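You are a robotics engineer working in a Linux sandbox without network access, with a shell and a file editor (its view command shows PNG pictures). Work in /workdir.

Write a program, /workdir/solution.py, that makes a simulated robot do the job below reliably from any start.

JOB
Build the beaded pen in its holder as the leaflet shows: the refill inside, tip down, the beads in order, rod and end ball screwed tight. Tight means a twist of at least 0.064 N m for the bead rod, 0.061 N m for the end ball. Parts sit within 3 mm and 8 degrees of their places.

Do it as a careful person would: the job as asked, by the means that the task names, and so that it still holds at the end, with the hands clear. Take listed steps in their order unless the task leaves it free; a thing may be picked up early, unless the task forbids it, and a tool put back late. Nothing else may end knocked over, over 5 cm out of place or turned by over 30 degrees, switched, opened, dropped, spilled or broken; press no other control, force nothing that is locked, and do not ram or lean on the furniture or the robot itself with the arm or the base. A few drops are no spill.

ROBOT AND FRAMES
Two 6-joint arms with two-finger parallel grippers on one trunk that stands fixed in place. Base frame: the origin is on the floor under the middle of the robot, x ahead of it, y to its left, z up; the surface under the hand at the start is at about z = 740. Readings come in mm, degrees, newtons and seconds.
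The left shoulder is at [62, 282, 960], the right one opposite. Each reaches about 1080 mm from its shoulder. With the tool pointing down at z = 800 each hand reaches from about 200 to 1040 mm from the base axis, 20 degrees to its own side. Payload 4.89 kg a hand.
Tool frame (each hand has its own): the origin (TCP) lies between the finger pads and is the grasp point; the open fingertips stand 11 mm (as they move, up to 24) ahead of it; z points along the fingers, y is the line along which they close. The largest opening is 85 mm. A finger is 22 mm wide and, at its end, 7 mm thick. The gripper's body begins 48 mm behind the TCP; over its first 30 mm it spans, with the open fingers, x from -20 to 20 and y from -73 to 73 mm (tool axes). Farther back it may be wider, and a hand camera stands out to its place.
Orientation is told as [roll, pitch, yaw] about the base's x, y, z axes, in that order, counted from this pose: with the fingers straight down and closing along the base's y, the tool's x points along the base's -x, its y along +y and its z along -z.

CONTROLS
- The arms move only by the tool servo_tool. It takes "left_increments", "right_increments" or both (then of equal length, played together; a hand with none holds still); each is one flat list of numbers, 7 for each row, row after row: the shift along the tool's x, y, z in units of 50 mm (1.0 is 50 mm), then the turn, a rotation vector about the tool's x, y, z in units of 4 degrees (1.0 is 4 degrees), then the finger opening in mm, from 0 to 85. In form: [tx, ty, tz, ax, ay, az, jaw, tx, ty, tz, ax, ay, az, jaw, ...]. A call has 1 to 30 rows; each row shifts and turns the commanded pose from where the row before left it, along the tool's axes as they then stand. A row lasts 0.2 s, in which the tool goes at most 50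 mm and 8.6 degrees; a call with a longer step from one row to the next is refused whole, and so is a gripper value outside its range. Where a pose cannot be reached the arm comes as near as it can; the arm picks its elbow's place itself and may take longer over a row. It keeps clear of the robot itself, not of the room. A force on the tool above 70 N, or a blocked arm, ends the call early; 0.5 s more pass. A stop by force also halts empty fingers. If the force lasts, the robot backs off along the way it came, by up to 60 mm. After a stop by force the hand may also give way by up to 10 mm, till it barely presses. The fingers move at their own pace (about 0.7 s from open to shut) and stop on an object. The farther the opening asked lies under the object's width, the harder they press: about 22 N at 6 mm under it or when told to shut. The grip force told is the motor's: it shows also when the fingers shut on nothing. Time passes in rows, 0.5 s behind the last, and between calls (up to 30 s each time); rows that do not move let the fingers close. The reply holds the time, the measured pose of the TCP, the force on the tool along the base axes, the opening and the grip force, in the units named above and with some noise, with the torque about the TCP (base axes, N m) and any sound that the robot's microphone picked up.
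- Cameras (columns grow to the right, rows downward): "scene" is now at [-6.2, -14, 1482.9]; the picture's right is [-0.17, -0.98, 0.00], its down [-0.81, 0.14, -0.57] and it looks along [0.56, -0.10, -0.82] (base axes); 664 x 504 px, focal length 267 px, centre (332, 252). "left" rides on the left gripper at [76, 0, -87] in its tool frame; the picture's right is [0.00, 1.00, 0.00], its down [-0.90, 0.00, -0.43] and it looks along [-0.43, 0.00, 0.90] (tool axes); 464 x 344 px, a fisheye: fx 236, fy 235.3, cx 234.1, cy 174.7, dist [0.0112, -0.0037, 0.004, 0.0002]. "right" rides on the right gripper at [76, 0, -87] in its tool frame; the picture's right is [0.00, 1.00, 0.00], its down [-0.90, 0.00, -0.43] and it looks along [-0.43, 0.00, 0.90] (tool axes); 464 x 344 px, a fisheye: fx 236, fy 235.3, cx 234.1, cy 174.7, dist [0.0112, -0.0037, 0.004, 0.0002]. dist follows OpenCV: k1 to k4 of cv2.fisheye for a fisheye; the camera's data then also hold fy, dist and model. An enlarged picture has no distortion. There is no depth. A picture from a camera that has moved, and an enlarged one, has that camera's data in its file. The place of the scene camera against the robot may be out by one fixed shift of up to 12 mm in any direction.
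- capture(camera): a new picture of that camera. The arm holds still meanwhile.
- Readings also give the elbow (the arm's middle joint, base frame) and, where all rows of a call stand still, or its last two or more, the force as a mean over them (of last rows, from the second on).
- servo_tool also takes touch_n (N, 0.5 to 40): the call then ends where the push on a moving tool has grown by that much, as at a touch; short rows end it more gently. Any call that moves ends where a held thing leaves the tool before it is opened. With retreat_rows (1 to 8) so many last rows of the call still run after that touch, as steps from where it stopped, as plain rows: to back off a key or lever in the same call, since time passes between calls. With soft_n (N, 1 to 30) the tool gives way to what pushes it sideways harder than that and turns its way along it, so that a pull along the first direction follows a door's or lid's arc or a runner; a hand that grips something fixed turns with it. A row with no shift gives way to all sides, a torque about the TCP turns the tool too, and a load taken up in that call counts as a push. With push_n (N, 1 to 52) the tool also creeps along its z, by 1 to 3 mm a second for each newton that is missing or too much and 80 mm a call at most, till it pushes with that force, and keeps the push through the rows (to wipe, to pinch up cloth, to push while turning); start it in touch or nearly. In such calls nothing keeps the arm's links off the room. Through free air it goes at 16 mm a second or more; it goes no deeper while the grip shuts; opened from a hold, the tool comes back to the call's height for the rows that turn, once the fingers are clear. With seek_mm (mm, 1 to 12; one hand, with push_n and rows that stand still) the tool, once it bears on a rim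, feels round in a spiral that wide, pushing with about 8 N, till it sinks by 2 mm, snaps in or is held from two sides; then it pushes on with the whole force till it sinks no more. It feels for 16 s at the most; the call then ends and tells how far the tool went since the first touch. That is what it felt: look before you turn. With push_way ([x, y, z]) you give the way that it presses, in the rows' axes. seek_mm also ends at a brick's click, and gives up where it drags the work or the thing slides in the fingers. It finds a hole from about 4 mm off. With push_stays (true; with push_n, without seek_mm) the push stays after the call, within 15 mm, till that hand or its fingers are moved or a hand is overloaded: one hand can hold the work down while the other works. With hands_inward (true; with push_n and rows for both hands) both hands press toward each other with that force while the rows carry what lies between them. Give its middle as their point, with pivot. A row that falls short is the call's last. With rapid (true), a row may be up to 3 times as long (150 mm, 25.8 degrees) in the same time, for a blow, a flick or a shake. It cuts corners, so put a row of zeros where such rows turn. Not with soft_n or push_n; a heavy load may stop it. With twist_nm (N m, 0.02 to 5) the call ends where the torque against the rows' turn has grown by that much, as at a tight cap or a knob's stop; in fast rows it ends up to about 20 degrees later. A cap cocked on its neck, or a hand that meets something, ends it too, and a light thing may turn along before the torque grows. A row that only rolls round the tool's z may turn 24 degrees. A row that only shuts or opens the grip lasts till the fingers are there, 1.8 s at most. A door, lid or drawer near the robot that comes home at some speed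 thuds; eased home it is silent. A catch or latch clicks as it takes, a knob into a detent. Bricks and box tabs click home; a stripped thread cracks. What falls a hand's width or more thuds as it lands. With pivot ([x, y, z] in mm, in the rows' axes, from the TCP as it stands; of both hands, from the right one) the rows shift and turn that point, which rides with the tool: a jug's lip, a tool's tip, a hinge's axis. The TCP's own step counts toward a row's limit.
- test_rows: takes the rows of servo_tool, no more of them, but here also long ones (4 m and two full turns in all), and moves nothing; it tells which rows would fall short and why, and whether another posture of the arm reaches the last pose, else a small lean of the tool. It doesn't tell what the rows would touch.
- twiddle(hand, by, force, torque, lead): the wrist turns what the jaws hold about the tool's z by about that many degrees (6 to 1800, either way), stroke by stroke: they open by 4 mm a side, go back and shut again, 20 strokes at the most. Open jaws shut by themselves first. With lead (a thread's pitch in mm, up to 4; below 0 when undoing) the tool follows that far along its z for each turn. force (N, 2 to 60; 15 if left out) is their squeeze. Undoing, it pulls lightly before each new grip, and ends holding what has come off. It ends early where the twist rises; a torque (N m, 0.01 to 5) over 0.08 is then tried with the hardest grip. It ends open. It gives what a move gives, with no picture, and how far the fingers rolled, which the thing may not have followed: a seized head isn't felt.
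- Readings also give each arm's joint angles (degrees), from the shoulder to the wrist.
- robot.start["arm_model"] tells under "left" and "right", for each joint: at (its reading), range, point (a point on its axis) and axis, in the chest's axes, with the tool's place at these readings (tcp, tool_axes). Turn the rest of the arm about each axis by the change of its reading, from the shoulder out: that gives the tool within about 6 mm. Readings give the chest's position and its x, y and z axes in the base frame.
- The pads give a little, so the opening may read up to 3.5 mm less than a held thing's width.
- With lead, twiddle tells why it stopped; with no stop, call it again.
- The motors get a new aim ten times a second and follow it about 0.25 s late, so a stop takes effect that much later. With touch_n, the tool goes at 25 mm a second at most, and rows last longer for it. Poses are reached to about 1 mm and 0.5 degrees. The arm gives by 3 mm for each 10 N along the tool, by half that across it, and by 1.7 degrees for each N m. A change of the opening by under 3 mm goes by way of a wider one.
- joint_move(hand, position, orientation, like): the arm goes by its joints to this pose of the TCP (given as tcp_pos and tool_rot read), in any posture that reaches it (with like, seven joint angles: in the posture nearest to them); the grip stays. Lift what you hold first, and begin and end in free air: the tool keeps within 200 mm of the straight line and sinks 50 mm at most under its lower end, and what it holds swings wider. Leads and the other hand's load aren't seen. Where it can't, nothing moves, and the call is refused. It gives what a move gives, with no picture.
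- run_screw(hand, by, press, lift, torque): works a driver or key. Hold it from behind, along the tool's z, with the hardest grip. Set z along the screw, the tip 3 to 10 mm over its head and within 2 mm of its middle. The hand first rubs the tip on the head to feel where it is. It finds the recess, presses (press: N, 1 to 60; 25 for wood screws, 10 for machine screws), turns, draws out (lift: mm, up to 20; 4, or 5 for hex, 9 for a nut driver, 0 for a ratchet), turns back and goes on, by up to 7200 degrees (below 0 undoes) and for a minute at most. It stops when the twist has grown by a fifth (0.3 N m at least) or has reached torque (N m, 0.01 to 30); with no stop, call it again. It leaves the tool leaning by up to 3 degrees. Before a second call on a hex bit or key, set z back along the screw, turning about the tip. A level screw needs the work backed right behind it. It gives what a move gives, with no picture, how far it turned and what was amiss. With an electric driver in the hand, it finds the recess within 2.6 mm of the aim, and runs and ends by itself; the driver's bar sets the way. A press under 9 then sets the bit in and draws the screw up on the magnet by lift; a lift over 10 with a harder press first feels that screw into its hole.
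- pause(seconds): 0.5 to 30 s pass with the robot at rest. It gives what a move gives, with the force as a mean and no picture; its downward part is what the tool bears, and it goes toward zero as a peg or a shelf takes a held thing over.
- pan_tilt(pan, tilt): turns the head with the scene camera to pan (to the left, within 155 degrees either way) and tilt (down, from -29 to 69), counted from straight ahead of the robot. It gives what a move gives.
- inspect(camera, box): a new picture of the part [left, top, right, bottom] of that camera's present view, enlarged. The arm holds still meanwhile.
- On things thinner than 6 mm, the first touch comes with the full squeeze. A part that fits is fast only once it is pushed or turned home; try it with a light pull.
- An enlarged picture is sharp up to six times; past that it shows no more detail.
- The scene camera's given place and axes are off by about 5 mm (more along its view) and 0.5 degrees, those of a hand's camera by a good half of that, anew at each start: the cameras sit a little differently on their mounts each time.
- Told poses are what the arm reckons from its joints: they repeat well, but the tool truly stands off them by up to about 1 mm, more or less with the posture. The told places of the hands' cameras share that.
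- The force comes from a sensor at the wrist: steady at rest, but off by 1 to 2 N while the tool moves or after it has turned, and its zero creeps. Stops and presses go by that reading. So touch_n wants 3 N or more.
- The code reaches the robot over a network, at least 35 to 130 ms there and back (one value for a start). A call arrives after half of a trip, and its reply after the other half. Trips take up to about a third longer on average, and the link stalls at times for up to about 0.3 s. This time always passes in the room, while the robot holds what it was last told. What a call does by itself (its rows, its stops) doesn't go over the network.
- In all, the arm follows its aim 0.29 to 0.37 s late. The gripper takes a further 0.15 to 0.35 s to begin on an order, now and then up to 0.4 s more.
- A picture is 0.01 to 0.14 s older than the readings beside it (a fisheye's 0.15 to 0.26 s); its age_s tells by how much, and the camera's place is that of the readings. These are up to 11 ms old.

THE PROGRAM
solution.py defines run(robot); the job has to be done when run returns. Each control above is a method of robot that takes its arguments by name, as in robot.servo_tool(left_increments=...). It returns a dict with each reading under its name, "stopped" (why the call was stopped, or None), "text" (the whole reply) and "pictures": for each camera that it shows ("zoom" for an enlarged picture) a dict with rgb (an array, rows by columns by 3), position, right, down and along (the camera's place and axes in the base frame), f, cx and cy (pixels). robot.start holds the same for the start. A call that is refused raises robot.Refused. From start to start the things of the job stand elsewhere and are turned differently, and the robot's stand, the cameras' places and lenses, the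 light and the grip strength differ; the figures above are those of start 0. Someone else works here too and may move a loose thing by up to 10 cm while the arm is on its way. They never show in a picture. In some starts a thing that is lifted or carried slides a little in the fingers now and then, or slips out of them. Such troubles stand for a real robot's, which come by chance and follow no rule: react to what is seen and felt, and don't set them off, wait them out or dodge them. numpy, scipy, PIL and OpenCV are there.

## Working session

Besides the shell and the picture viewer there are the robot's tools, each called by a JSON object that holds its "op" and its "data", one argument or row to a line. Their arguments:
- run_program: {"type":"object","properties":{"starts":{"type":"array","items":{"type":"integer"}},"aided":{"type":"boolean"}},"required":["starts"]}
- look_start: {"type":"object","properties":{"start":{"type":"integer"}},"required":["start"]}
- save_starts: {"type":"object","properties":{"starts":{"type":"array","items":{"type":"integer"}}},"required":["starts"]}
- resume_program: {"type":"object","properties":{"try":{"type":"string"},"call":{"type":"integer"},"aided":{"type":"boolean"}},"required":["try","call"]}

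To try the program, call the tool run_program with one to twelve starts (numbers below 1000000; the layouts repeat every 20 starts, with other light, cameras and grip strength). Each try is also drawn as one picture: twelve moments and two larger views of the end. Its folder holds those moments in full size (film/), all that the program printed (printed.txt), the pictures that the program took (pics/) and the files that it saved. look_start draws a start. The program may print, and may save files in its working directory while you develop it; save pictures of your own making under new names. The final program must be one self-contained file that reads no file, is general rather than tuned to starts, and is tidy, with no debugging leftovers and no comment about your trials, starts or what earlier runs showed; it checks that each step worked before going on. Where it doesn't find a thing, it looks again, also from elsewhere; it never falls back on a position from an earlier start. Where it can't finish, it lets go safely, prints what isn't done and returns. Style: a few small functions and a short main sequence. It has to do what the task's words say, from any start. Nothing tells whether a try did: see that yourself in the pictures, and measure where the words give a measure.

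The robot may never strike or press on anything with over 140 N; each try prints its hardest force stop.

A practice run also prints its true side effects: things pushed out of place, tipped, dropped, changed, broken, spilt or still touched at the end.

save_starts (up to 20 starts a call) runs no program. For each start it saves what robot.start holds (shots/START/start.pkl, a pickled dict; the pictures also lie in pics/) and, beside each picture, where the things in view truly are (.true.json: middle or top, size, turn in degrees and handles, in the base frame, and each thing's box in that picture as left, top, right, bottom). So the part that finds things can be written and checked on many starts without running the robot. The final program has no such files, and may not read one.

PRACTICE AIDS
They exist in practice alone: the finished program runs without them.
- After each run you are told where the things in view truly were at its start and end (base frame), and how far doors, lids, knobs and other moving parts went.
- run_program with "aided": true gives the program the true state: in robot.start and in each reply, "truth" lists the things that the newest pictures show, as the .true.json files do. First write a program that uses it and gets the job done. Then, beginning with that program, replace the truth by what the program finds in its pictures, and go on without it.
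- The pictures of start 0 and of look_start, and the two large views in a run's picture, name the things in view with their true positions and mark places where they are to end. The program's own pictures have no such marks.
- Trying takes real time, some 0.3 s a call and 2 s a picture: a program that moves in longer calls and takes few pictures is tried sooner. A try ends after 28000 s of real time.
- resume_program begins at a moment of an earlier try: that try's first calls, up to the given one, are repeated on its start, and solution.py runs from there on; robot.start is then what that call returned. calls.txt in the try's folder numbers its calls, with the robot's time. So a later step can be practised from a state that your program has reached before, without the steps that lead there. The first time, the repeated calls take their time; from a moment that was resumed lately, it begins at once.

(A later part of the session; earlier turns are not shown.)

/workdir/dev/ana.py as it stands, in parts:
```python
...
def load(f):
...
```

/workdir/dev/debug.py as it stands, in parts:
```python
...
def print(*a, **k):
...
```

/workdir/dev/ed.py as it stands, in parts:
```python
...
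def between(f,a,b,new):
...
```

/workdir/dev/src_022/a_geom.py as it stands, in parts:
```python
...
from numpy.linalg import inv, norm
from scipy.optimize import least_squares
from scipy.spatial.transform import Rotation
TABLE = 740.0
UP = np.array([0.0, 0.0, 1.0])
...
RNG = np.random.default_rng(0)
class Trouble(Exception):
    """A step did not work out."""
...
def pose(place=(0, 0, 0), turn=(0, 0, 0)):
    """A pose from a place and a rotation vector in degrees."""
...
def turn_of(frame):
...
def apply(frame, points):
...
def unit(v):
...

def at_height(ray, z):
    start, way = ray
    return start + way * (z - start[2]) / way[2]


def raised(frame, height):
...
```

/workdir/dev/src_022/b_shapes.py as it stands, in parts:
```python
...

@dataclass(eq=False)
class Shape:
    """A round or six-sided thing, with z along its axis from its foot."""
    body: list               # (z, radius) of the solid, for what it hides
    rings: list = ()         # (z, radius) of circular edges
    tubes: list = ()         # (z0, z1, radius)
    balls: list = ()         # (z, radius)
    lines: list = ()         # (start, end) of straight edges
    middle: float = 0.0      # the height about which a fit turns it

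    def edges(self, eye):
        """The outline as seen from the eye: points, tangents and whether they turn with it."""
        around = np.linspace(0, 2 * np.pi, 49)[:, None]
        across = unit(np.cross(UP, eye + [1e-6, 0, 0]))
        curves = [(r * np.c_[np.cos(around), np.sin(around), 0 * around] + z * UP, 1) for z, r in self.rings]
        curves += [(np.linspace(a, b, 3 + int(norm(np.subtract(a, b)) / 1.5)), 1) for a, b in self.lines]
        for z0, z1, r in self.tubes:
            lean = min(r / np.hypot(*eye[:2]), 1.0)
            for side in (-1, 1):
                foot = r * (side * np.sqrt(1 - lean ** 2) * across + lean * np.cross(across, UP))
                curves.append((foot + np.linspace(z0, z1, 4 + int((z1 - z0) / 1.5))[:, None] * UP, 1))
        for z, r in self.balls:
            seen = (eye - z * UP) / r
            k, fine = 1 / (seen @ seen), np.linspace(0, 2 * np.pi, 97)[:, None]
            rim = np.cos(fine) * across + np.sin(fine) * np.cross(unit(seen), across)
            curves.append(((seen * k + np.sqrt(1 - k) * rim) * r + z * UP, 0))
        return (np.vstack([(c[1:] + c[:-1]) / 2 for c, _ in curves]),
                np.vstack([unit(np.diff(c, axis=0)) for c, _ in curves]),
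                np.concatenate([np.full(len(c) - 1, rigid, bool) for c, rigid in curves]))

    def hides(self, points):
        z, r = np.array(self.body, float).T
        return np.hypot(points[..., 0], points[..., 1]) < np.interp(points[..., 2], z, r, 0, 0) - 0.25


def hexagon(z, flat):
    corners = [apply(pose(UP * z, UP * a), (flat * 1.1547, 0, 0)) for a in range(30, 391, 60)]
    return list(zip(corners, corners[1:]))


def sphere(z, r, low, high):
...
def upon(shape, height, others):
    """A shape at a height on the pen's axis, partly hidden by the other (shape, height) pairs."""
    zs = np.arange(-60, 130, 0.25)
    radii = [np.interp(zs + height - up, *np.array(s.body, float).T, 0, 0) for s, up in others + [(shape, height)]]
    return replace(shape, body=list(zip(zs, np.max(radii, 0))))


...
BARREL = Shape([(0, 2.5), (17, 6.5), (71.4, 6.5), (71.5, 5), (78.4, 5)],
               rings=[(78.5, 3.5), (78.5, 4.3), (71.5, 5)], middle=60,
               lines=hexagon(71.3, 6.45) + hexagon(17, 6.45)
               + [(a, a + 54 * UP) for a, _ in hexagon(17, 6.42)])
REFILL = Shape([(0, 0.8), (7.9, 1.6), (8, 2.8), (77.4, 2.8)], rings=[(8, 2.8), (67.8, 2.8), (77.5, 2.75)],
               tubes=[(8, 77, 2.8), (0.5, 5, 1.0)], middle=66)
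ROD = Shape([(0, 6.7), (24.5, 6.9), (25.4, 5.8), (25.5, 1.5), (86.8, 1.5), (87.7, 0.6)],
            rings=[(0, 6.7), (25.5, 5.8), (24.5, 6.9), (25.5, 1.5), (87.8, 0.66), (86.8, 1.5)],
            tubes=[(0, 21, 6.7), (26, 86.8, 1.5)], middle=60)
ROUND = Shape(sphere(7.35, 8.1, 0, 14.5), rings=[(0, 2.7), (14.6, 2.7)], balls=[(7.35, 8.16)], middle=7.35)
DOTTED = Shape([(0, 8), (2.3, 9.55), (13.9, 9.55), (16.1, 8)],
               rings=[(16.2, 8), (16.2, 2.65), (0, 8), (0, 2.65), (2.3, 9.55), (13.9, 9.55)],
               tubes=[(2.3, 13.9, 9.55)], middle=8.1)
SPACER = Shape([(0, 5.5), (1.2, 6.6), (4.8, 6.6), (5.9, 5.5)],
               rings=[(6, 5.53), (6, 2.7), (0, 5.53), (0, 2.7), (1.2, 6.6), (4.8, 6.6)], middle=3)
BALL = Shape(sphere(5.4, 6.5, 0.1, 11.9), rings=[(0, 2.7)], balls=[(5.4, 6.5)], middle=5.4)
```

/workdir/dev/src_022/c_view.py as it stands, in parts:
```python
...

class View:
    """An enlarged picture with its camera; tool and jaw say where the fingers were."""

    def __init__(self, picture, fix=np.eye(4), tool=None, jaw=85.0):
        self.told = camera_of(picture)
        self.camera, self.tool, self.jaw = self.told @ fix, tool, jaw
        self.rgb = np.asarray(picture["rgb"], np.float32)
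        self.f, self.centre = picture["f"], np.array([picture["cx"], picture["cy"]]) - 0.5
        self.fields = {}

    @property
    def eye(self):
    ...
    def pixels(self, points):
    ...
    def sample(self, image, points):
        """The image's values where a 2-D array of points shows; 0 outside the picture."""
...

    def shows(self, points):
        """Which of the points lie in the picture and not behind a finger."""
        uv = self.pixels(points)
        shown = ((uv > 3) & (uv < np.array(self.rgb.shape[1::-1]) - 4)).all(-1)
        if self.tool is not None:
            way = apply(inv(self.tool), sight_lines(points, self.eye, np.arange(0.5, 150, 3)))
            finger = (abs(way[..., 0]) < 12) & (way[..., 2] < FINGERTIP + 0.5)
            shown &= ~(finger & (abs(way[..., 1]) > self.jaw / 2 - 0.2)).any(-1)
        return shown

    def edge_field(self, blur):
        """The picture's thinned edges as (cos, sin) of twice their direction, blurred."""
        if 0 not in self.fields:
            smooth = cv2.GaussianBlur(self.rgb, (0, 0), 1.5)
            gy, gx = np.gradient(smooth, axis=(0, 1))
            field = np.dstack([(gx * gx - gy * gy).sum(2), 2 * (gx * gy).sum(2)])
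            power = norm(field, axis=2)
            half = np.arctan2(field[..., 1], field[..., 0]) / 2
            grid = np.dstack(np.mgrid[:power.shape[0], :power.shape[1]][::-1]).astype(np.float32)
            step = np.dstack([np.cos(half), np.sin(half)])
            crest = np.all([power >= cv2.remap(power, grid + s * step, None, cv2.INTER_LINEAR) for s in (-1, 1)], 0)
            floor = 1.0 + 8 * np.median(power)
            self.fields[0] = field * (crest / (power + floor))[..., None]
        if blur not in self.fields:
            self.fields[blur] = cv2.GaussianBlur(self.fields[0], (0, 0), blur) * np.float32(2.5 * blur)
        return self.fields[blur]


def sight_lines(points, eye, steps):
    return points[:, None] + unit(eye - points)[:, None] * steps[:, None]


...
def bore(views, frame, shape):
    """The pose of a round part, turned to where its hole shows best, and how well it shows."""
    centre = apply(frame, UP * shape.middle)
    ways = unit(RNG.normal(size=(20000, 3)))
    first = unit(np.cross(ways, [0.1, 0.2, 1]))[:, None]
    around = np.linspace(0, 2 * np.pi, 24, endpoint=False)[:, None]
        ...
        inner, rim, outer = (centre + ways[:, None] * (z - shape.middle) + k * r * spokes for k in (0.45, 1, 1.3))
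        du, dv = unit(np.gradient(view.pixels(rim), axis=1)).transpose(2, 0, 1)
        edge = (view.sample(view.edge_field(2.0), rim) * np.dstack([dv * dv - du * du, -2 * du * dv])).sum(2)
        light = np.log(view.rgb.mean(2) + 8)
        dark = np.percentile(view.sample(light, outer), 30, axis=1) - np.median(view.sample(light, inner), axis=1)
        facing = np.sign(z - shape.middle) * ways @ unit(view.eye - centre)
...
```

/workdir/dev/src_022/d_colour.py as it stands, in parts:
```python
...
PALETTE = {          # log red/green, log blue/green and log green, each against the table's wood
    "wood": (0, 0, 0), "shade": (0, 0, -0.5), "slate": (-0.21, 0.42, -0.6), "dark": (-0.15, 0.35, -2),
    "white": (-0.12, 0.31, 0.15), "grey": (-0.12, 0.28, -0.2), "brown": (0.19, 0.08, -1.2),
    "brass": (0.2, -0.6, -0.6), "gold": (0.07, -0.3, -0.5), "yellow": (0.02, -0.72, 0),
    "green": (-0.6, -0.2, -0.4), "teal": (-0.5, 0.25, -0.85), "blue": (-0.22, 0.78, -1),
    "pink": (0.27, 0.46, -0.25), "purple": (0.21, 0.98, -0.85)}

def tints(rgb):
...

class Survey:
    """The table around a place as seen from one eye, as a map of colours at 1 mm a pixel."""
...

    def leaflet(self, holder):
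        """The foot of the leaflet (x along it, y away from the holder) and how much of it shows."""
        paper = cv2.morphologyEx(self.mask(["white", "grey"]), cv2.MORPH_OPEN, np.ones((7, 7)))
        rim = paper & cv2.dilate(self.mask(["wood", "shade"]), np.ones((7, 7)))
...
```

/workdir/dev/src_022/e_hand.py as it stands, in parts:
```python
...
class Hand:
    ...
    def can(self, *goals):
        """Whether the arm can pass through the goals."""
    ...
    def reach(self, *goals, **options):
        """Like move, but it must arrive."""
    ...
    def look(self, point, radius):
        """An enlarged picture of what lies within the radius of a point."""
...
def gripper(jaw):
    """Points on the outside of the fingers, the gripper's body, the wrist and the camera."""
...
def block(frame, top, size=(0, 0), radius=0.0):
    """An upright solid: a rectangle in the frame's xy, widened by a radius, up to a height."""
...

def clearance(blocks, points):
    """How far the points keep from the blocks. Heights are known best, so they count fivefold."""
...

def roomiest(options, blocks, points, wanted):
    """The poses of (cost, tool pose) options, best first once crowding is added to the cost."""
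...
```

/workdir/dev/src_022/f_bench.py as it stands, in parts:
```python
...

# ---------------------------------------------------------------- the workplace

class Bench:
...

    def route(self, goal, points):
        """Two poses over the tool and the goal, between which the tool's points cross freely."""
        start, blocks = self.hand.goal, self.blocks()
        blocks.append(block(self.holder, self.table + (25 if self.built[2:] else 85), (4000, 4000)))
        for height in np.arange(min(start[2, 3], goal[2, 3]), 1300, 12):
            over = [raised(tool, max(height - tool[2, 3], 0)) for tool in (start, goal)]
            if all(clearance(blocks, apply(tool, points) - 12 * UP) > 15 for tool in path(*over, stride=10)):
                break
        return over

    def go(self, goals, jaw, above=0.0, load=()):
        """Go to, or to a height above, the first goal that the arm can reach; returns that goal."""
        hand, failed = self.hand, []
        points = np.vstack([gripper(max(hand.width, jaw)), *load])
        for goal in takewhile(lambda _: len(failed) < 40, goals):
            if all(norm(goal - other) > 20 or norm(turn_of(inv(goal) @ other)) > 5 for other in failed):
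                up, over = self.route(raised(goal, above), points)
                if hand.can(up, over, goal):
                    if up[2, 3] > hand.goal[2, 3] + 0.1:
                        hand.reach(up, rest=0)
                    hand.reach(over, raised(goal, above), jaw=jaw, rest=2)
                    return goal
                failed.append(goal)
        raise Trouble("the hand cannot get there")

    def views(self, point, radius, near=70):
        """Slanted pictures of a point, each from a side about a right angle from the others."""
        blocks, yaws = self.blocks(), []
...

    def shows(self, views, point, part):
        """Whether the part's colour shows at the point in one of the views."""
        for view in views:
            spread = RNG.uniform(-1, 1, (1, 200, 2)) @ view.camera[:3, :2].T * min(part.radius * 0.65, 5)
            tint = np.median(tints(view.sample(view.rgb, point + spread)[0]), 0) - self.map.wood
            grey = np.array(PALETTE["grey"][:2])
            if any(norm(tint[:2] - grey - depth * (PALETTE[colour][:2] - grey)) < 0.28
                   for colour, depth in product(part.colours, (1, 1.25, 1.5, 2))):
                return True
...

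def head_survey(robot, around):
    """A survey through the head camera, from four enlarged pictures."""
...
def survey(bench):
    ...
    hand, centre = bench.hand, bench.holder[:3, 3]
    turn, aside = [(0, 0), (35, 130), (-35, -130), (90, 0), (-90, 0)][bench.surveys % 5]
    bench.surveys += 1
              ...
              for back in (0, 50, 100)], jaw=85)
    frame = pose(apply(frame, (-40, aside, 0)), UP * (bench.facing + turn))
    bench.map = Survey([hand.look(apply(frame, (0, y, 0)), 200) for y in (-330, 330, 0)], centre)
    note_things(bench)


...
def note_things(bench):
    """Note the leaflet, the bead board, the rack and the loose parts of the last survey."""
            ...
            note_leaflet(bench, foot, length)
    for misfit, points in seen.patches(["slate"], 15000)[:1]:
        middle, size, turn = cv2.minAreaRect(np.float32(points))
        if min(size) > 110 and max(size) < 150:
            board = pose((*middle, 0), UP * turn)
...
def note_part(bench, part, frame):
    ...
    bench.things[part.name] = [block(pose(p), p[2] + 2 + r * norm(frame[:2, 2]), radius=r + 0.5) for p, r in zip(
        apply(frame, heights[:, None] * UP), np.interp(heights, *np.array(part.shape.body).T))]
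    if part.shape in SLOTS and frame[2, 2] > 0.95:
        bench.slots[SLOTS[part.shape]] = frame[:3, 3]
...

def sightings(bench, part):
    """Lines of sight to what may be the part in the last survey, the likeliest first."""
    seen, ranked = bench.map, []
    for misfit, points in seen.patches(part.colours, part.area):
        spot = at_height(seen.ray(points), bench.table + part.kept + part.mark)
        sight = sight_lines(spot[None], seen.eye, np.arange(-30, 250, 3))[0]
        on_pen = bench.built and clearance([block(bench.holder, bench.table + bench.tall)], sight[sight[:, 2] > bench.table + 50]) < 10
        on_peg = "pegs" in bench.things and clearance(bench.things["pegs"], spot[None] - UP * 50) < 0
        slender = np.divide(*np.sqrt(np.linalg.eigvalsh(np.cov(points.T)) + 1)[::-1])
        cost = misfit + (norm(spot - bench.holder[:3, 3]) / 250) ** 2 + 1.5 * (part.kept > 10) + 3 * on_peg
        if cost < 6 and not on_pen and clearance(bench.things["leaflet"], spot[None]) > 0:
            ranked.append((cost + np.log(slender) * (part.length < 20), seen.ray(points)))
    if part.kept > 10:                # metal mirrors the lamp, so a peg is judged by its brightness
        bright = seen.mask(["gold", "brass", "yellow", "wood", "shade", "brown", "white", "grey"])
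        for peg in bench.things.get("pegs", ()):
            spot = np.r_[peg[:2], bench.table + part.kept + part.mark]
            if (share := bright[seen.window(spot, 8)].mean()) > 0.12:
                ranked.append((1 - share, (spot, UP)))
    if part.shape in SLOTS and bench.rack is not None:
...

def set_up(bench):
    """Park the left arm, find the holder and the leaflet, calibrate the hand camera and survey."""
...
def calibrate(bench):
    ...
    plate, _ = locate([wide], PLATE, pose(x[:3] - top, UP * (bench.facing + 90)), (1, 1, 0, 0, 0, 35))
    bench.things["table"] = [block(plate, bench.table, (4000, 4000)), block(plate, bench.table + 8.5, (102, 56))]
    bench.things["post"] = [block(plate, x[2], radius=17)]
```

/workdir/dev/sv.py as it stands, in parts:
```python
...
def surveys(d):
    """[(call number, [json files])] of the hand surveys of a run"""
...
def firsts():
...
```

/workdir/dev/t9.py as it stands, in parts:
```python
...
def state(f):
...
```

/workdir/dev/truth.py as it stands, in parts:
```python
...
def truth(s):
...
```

```bash
cd /workdir && cat > dev/tmp.py <<'EOF'
from dev.ed import *
sub('a_geom.py', 'from scipy.optimize', 'from scipy.ndimage import maximum_filter1d\nfrom scipy.optimize',
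'def at_height(', '''def flipped(frame, height):
    """The frame turned end for end about the point at that height on its axis."""
    return frame @ pose(UP * 2 * height, (180, 0, 0))


def at_height(''')
sub('b_shapes.py', "tubes: list = ()         # (z0, z1, radius)", "tubes: list = ()         # (z, radius) of both ends of a cylinder or cone",
'''        for z0, z1, r in self.tubes:
            lean = min(r / np.hypot(*eye[:2]), 1.0)
            for side in (-1, 1):
                foot = r * (side * np.sqrt(1 - lean ** 2) * across + lean * np.cross(across, UP))
                curves.append((foot + np.linspace(z0, z1, 4 + int((z1 - z0) / 1.5))[:, None] * UP, 1))
''', '''        for (z0, r0, z1, r1), side in product(self.tubes, (-1, 1)):
            lean = np.clip((r0 + (r1 - r0) * (eye[2] - z0) / (z1 - z0)) / np.hypot(*eye[:2]), -1, 1)
            out = side * np.sqrt(1 - lean ** 2) * across + lean * np.cross(across, UP)
            curves.append((np.linspace(r0 * out + z0 * UP, r1 * out + z1 * UP, 4 + int((z1 - z0) / 1.5)), 1))
''',
'rings=[(78.5, 3.5), (78.5, 4.3), (71.5, 5)], middle=60,', 'rings=[(78.5, 3.5), (78.5, 4.3), (71.5, 5)], tubes=[(0, 2.5, 16, 6.3)], middle=60,',
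'tubes=[(8, 77, 2.8), (0.5, 5, 1.0)]', 'tubes=[(8, 2.8, 77, 2.8), (0.5, 1, 5, 1)]',
'tubes=[(0, 21, 6.7), (26, 86.8, 1.5)]', 'tubes=[(0, 6.7, 21, 6.7), (26, 1.5, 86.8, 1.5)]',
'tubes=[(2.3, 13.9, 9.55)]', 'tubes=[(2.3, 9.55, 13.9, 9.55)]',
'''    def hides(self, points):
        z, r = np.array(self.body, float).T
        return np.hypot(points[..., 0], points[..., 1]) < np.interp(points[..., 2], z, r, 0, 0) - 0.25
''', '''    def radius(self, heights):
        return np.interp(heights, *np.array(self.body, float).T, 0, 0)

    def hides(self, points):
        return np.hypot(points[..., 0], points[..., 1]) < self.radius(points[..., 2]) - 0.25
''',
'radii = [np.interp(zs + height - up, *np.array(s.body, float).T, 0, 0) for s, up in others + [(shape, height)]]',
'radii = [s.radius(zs + height - up) for s, up in others + [(shape, height)]]')

between('c_view.py', '    def edge_field(self, blur):', 'def sight_lines', '''    def edge_field(self, blur):
        """The picture's edges, blurred so that a full edge still counts as 1."""
        if blur not in self.fields:
            self.fields[blur] = cv2.GaussianBlur(self.edges, (0, 0), blur) * np.float32(2.5 * blur)
        return self.fields[blur]

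    def edge_along(self, curves, blur):
        """How well each point of a 2-D array of curves' points lies on an edge that runs its way."""
        du, dv = unit(np.gradient(self.pixels(curves), axis=1)).transpose(2, 0, 1)
        return (self.sample(self.edge_field(blur), curves) * np.dstack([dv * dv - du * du, -2 * du * dv])).sum(2)


''')
sub('c_view.py', '        self.fields = {}\n', '        self.edges, self.fields = thin_edges(self.rgb), {}\n',
'class View:', '''def thin_edges(rgb):
    """A picture's edges, one pixel wide, as (cos, sin) of twice their direction."""
    gy, gx = np.gradient(cv2.GaussianBlur(rgb, (0, 0), 1.5), axis=(0, 1))
    field = np.dstack([(gx * gx - gy * gy).sum(2), 2 * (gx * gy).sum(2)])
    power = norm(field, axis=2)
    half = np.arctan2(field[..., 1], field[..., 0]) / 2
    grid = np.dstack(np.mgrid[:power.shape[0], :power.shape[1]][::-1]).astype(np.float32)
    step = np.dstack([np.cos(half), np.sin(half)])
    crest = np.all([power >= cv2.remap(power, grid + s * step, None, cv2.INTER_LINEAR) for s in (-1, 1)], 0)
    return field * (crest / (power + 1 + 8 * np.median(power[power > 0])))[..., None]


class View:''',
'''        du, dv = unit(np.gradient(view.pixels(rim), axis=1)).transpose(2, 0, 1)
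        edge = (view.sample(view.edge_field(2.0), rim) * np.dstack([dv * dv - du * du, -2 * du * dv])).sum(2)
        light = np.log(view.rgb.mean(2) + 8)
''', '''        edge, light = view.edge_along(rim, 2.0), np.log(view.rgb.mean(2) + 8)
''')

between('d_colour.py', 'class Survey:', '    def leaflet(self', '''def unlike(tint, colours):
    """How far a tint is from the nearest of the colours, pale or deep, whatever its brightness."""
    grey = np.array(PALETTE["grey"][:2])
    return np.min([norm(tint[..., :2] - grey - depth * (PALETTE[colour][:2] - grey), axis=-1)
                   for colour, depth in product(colours, (1, 1.25, 1.5, 2))], 0)


class Survey:
    """The table around a place as seen from one eye, as a map at 1 mm a pixel."""

    def __init__(self, views, around):
        self.eye, self.corner = views[0].eye, np.r_[around[:2] - 550, TABLE + 8]
        grid = self.corner + np.dstack([*np.mgrid[:1100, :1100][::-1], np.zeros((1100, 1100))])
        rgb = np.zeros(grid.shape, np.float32)
        for view in views:
            inside = view.sample(np.ones(view.rgb.shape[:2], np.float32), grid) > 0.999
            rgb[inside] = view.sample(view.rgb, grid)[inside]
        tint = tints(cv2.GaussianBlur(rgb, (0, 0), 0.8))
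        warm = (tint[..., 0] > 0.03) & (tint[..., 1] < -0.2)
        if warm.sum() < 1000:
            raise Trouble("the table is not in view")
        self.wood = np.median(tint[warm & (tint[..., 2] >= np.median(tint[warm, 2]))], 0)
        tint -= self.wood
        wood = np.float32(warm & (abs(tint[..., 0]) < 0.13))[..., None]      # its cast varies in the shade
        tint[..., :2] -= cv2.blur(tint[..., :2] * wood, (61, 61)) / (cv2.blur(wood, (61, 61))[..., None] + 0.05)
        self.tint, self.edges = tint, thin_edges(rgb)
        self.labels = np.argmin([self.distance(tint, colour) for colour in PALETTE], 0)

    @staticmethod
    def distance(tint, colour):
        return np.sqrt((tint - np.float32(PALETTE[colour])) ** 2 @ np.float32([1.5, 1, 0.1]))

    def mask(self, colours):
        return np.uint8(np.isin(self.labels, [list(PALETTE).index(c) for c in colours]))

    def patches(self, colours, area):
        """Patches of about that area that are not drawn on paper: (misfit, their table points)."""
        mask = cv2.morphologyEx(self.mask(colours), cv2.MORPH_CLOSE, np.ones((3, 3)))
        mask = cv2.morphologyEx(mask, cv2.MORPH_OPEN, np.ones((4, 4) if area > 500 else (2, 2)))
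        _, numbers, boxes, _ = cv2.connectedComponentsWithStats(mask)
        paper, table, found = self.mask(["white"]), self.mask(["wood", "shade", "slate", "grey"]), []
        for n, (x, y, w, h, size) in enumerate(boxes):
            window = np.s_[max(y - 12, 0):y + h + 12, max(x - 12, 0):x + w + 12]
            if n and area / (6 if area > 500 else 12) < size < area * 5:
                own = numbers[window] == n
                if paper[window][~own].mean() < 0.4:
                    points = np.argwhere(own)[:, ::-1] + [window[1].start, window[0].start] + self.corner[:2]
                    found.append((abs(np.log(size / area)) + 1 - table[window][~own].mean(), points))
        return sorted(found, key=lambda patch: patch[0])

    def discs(self, colours, radius):
        """Round things of about that radius and one of the colours: (misfit, their table point)."""
        y, x = np.mgrid[-13:14, -13:14]
        far = np.hypot(x, y) + 1e-6
        rim, face = np.exp(-(far - 0.9 * radius) ** 2), abs(far - 4) < 1.2
        roundness = sum(cv2.filter2D(self.edges[..., n], -1, rim * way / far ** 2)
                        for n, way in enumerate((x * x - y * y, 2 * x * y))) * 1.8 / rim.sum()
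        tint = cv2.filter2D(self.tint, -1, face / face.sum())
        misfit = 1 - roundness + np.min([self.distance(tint, colour) for colour in colours], 0)
        peaks = np.argwhere((misfit == cv2.erode(misfit, np.ones((21, 21)))) & (misfit < 1.1))
        return [(2 * misfit[y, x], self.corner[None, :2] + (x, y)) for y, x in peaks]

    def ray(self, points):
        """The line of sight through the middle of a patch."""
        return self.eye, np.r_[points.mean(0), self.corner[2]] - self.eye

    def erase(self, point):
        """Forget what showed at a point."""
        x, y = (at_height((self.eye, point - self.eye), self.corner[2]) - self.corner)[:2].astype(int).clip(13)
        self.edges[y - 13:y + 13, x - 13:x + 13] = 0

''')
between('e_hand.py', 'def clearance(', 'def roomiest', '''def gaps(blocks, points):
    """For each point and block, how far the point lies beside it and above it."""
    x, y, c, s, long, wide, radius, top = np.array(blocks).T
    dx, dy = points[:, :1] - x, points[:, 1:2] - y
    aside = np.hypot((abs(c * dx + s * dy) - long).clip(0), (abs(c * dy - s * dx) - wide).clip(0))
    return aside - radius - 1e-6, points[:, 2:] - top


def clearance(blocks, points):
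    """How far the points keep from the blocks. Heights are known best, so they count fivefold."""
    aside, above = gaps(blocks, points)
    return np.maximum(aside, 5 * above).min()


''')

between('f_bench.py', '@dataclass(eq=False)\nclass Part', '# ---------------------------------------------------------------- the workplace', '''@dataclass(eq=False)
class Part:
    """Heights are along the part's own axis, but those of its foot are over the table."""
    name: str
    shape: Shape
    colour: str
    mark: float              # the height at which that colour shows
    kept: float              # its foot's height where it is laid out
    hold: float              # the height at which it is gripped
    width: float             # and its width there
    seat: float              # its foot's height in the finished pen
    enter: float             # how far it must overlap what takes it before it may be let go
    screwed: bool = False

    @property
    def length(self):
        return self.shape.body[-1][0]

    @property
    def radius(self):
        return max(r for _, r in self.shape.body)

    @property
    def long(self):
        return self.shape in SLOTS


STEPS = [
    Part("barrel", BARREL, "teal", 51, 6, 60, 13, 8, 26),
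    Part("refill", REFILL, "blue", 74, 6, 66, 5.6, 21, 45),
    Part("bead rod", ROD, "brass", 18, 6, 60, 3, 80.2, 1.5, screwed=True),
    Part("pink bead", ROUND, "pink", 7.35, 0, 7.35, 16.2, 105.4, 12),
    Part("first spacer", SPACER, "gold", 3, 14, 3, 13.1, 120.2, 8),
    Part("dotted bead", DOTTED, "white", 11, 0, 8.1, 19, 126.1, 12),
    Part("second spacer", SPACER, "gold", 3, 14, 3, 13.1, 142.1, 8),
    Part("yellow bead", ROUND, "yellow", 7.35, 0, 7.35, 16.2, 148.1, 10),
    Part("end ball", BALL, "steel", 5.4, 14, 5.4, 13, 161.9, 2, screwed=True)]
SLOTS = {BARREL: -46.0, REFILL: 0.0, ROD: 47.0}          # the long parts' places along the rack,
AREAS = {BARREL: 400, REFILL: 35, ROD: 220}              # the areas of their main colours from above
BANDS = {BARREL: {"brass": (0, 17), "teal": (17, 71)},   # and the heights between which colours show
         REFILL: {"white": (8, 68), "blue": (68, 77)}, ROD: {"brass": (0, 87)}}


''')
sub('d_colour.py', '''"purple": (0.21, 0.98, -0.85)}''', '''"purple": (0.21, 0.98, -0.85), "steel": (-0.12, 0.27, -0.65)}''')
between('f_bench.py', '    def route(self', '    def views(self', '''    def route(self, goal, points):
        """The lowest way to the goal on which the tool's points keep clear of everything."""
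        blocks = self.blocks() + [block(self.holder, self.table + (25 if self.built[2:] else 85), (4000, 4000))]
        way, lifts = self.hand.way([goal], stride=30), []
        for tool in way:
            aside, above = gaps(blocks, apply(tool, points))
            lifts.append((15 - above[aside < 15]).max(initial=0))
        lifts = maximum_filter1d(lifts, 3)
        lifts = np.minimum(np.maximum.accumulate(lifts), np.maximum.accumulate(lifts[::-1])[::-1])
        return [raised(tool, lift) for tool, lift in zip(way, lifts)] + [goal]

    def go(self, goals, jaw, above=0.0, load=()):
        """Go to, or to a height above, the first goal that the arm can reach; returns that goal."""
        hand, failed = self.hand, []
        points = np.vstack([gripper(max(hand.width, jaw)), *load])
        for goal in takewhile(lambda _: len(failed) < 40, goals):
            if all(norm(goal - other) > 20 or norm(turn_of(inv(goal) @ other)) > 5 for other in failed):
                up, *rest = self.route(raised(goal, above), points)
                if hand.can(up, *rest, goal):
                    if up[2, 3] > hand.goal[2, 3] + 0.1:
                        hand.reach(up, rest=0)
                    hand.reach(*rest, jaw=jaw, rest=2)
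                    return goal
                failed.append(goal)
        raise Trouble("the hand cannot get there")

''')
between('f_bench.py', '    def shows(self', 'def head_survey', '''    def shows(self, views, point, part):
        """Whether the part's colour shows at the point in one of the views."""
        spread = RNG.uniform(-1, 1, (1, 200, 2)) * min(part.radius * 0.65, 5)
        seen = [np.median(tints(v.sample(v.rgb, point + spread @ v.camera[:3, :2].T)[0]), 0) for v in views]
        return unlike(seen - self.map.wood, [part.colour]).min() < 0.28


''')
sub('f_bench.py', "[(0, 0), (35, 130), (-35, -130), (90, 0), (-90, 0)]", "[(0, 0), (-35, -130), (35, 130), (25, -70), (-25, 70)]",
'''    frame = pose(apply(frame, (-40, aside, 0)), UP * (bench.facing + turn))
    bench.map = Survey([hand.look(apply(frame, (0, y, 0)), 200) for y in (-330, 330, 0)], centre)
''', '''    frame = pose(apply(frame, (-40, aside, 0)), UP * (bench.facing + turn))
    tiles = ((250, -300), (250, 300), (0, -330), (0, 330), (0, 0))
    bench.map = Survey([hand.look(apply(frame, (*tile, 0)), 200) for tile in tiles], centre)
''',
'''seen.patches(["slate"], 15000)[:1]:''', '''seen.patches(["slate", "steel", "grey"], 15000):''',
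'''        if min(size) > 110 and max(size) < 150:''', '''        if min(size) > 110 and max(size) < 150 and norm(middle - bench.holder[:2, 3]) < 400:''',
'''zip(
        apply(frame, heights[:, None] * UP), np.interp(heights, *np.array(part.shape.body).T))]''', '''zip(
        apply(frame, heights[:, None] * UP), part.shape.radius(heights.clip(0, part.length)))]''',
'if part.shape in SLOTS and frame[2, 2] > 0.95:', 'if part.long and frame[2, 2] > 0.95:',
'''    bench.things["table"] = [block(plate, bench.table, (4000, 4000)), block(plate, bench.table + 8.5, (102, 56))]
    bench.things["post"] = [block(plate, x[2], radius=17)]''', '''    bench.things["table"] = [block(plate, bench.table, (4000, 4000))]
    bench.things["holder"] = [block(plate, bench.table + 8.5, (102, 56)), block(plate, x[2], radius=17)]''')
between('f_bench.py', 'def sightings(', 'def set_up', '''def sightings(bench, part):
    """Lines of sight to what may be the part in the last survey, the likeliest first."""
    seen, ranked = bench.map, []
    colours = [part.colour] + ["white"] * (part.shape is SPACER)       # its flat face mirrors the lamp
    for misfit, points in seen.patches(colours, AREAS[part.shape]) if part.long else seen.discs(colours, part.radius):
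        spot = at_height(seen.ray(points), bench.table + part.kept + part.mark)
        sight = sight_lines(spot[None], seen.eye, np.arange(-30, 250, 3))[0]
        on_pen = bench.built and clearance([block(bench.holder, bench.table + bench.tall)], sight[sight[:, 2] > bench.table + 50]) < 10
        on_peg = "pegs" in bench.things and clearance(bench.things["pegs"], spot[None] - UP * 50) < 0
        cost = misfit + (norm(spot - bench.holder[:3, 3]) / 400) ** 2 + on_peg * (-0.7 if part.kept > 10 else 1)
        if cost < 4 and not on_pen and clearance(bench.things["leaflet"], spot[None]) > 0:
            ranked.append((cost, seen.ray(points)))
    if part.long and bench.rack is not None:
        ranked.append((1.0, (apply(bench.rack, (SLOTS[part.shape], 0, 0)), UP)))
    return [ray for _, ray in sorted(ranked, key=lambda entry: entry[0])]


''')
sub('d_colour.py', '''paper = cv2.morphologyEx(self.mask(["white", "grey"])''', '''paper = cv2.morphologyEx(self.mask(["white", "grey"])''')
EOF
python -m dev.tmp
cat > dev/t22.py <<'EOF'
from dev.sv import *
NAME={'barrel':'pen barrel','refill':'ink refill','first spacer':'gold spacer','second spacer':'gold spacer'}
for d,s in firsts():
    b,fix=state(sorted(glob.glob(d+'/state*'))[0]); views=[View(load(f),fix) for f in surveys(d)[0][1]]
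    b.things={k:v for k,v in b.things.items() if k in('leaflet','beyond','table','post')}; b.slots={}; b.rack=None
    t=time.time(); b.map=Survey(views,b.holder[:3,3]); note_things(b); T=truth(s); o=[]
    bd=[x for x in T if x['name']=='bead board'][0]['centre']
    try: lf=round(b.map.leaflet(b.holder[:3,3])[1])
    except Trouble: lf=None
    for i,p in enumerate(STEPS):
        b.built=STEPS[:0]
        C=[np.array(x['centre']) for x in T if x['name']==NAME.get(p.name,p.name)]; r=sightings(b,p)
        k=[n for n,ray in enumerate(r) if min(norm((at_height(ray,b.table+p.kept+p.mark)-c)[:2]) for c in C)<9]
        o.append(k[0] if k else f'-{len(r)}')
        if k: b.map.erase(at_height(r[k[0]],b.table+p.kept+p.mark))
    print(d[5:],'board',round(norm(np.array(b.things['board'][0][:2])-bd[:2])) if 'board' in b.things else None,'rack',b.rack is not None,'leaf',lf,*o,'t%.0f'%(time.time()-t),flush=True)
EOF
python -m dev.t22
```

```text
016_start0 board 2 rack True leaf 421 0 0 0 0 0 0 0 0 1 t3
016_start10 board 3 rack True leaf 420 0 0 0 0 0 0 0 0 1 t3
016_start17 board 1 rack True leaf 349 0 0 0 0 0 0 0 0 0 t3
019_start22 board 2 rack True leaf 383 0 0 0 0 0 0 0 0 1 t3
019_start26 board 1 rack True leaf 422 0 0 0 1 0 0 0 0 0 t3
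019_start29 board 3 rack True leaf 421 0 0 0 0 0 0 0 0 0 t3
019_start30 board 1 rack True leaf 418 0 0 0 0 0 0 0 0 1 t3
019_start33 board 1 rack True leaf 37 0 0 0 0 0 0 0 0 1 t3
019_start35 board 3 rack True leaf 328 0 0 0 0 0 0 0 0 0 t3
019_start37 board 2 rack True leaf 335 0 0 0 0 0 0 0 0 0 t3
022_start21 board 2 rack True leaf 421 0 0 0 0 0 0 0 0 0 t3
022_start23 board 3 rack True leaf 348 0 0 0 0 0 0 0 0 1 t3
022_start24 board 2 rack True leaf None 0 0 0 0 0 0 0 0 2 t3
022_start26 board 2 rack True leaf 423 0 0 0 0 0 0 0 0 1 t3
022_start27 board 394 rack True leaf 293 0 0 0 0 0 0 0 0 3 t3
022_start28 board 2 rack True leaf 343 0 0 1 0 0 0 0 0 2 t3
022_start29 board 3 rack True leaf 421 0 0 0 0 0 0 0 0 1 t3
022_start31 board 1 rack True leaf 347 0 0 0 0 0 0 0 0 2 t3
022_start33 board 2 rack True leaf None 0 0 0 0 0 0 0 0 1 t3
022_start35 board 3 rack True leaf 352 0 0 0 0 0 0 0 0 1 t3
023_start12 board 2 rack True leaf 421 0 0 0 0 0 0 0 0 3 t3
023_start14 board 1 rack True leaf 347 0 0 0 1 0 0 0 0 0 t3
023_start5 board 1 rack True leaf 329 0 0 0 0 0 0 0 0 1 t3
024_start10 board 2 rack True leaf 387 0 0 0 0 0 0 0 0 1 t3
024_start16 board 1 rack True leaf 383 0 0 0 0 0 0 0 0 3 t3
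024_start18 board 3 rack True leaf 62 0 0 1 0 0 0 0 0 0 t3
024_start19 board 3 rack True leaf 416 0 0 0 0 0 0 0 0 0 t3
024_start2 board 2 rack True leaf 419 0 0 0 0 0 0 0 1 0 t3
024_start9 board 2 rack True leaf 421 0 0 0 0 0 0 0 0 0 t3
```

```bash
cd /workdir; wc -l dev/src/* dev/src_022/*; cat dev/build.sh
```

```text
    90 dev/src/a_geom.py
    75 dev/src/b_shapes.py
   149 dev/src/c_view.py
   103 dev/src/d_colour.py
   135 dev/src/e_hand.py
   253 dev/src/f_bench.py
   266 dev/src/g_steps.py
    84 dev/src_022/a_geom.py
    74 dev/src_022/b_shapes.py
   145 dev/src_022/c_view.py
    81 dev/src_022/d_colour.py
   129 dev/src_022/e_hand.py
   256 dev/src_022/f_bench.py
   266 dev/src_022/g_steps.py
  2106 total
#!/bin/bash
cd /workdir
if [ "$1" = final ]; then cat dev/src/*.py > solution.py; else cat dev/src/*.py dev/debug.py $1 > solution.py; fi
python -c "import ast;ast.parse(open('solution.py').read())" && python -c "import solution" && wc -l solution.py
```

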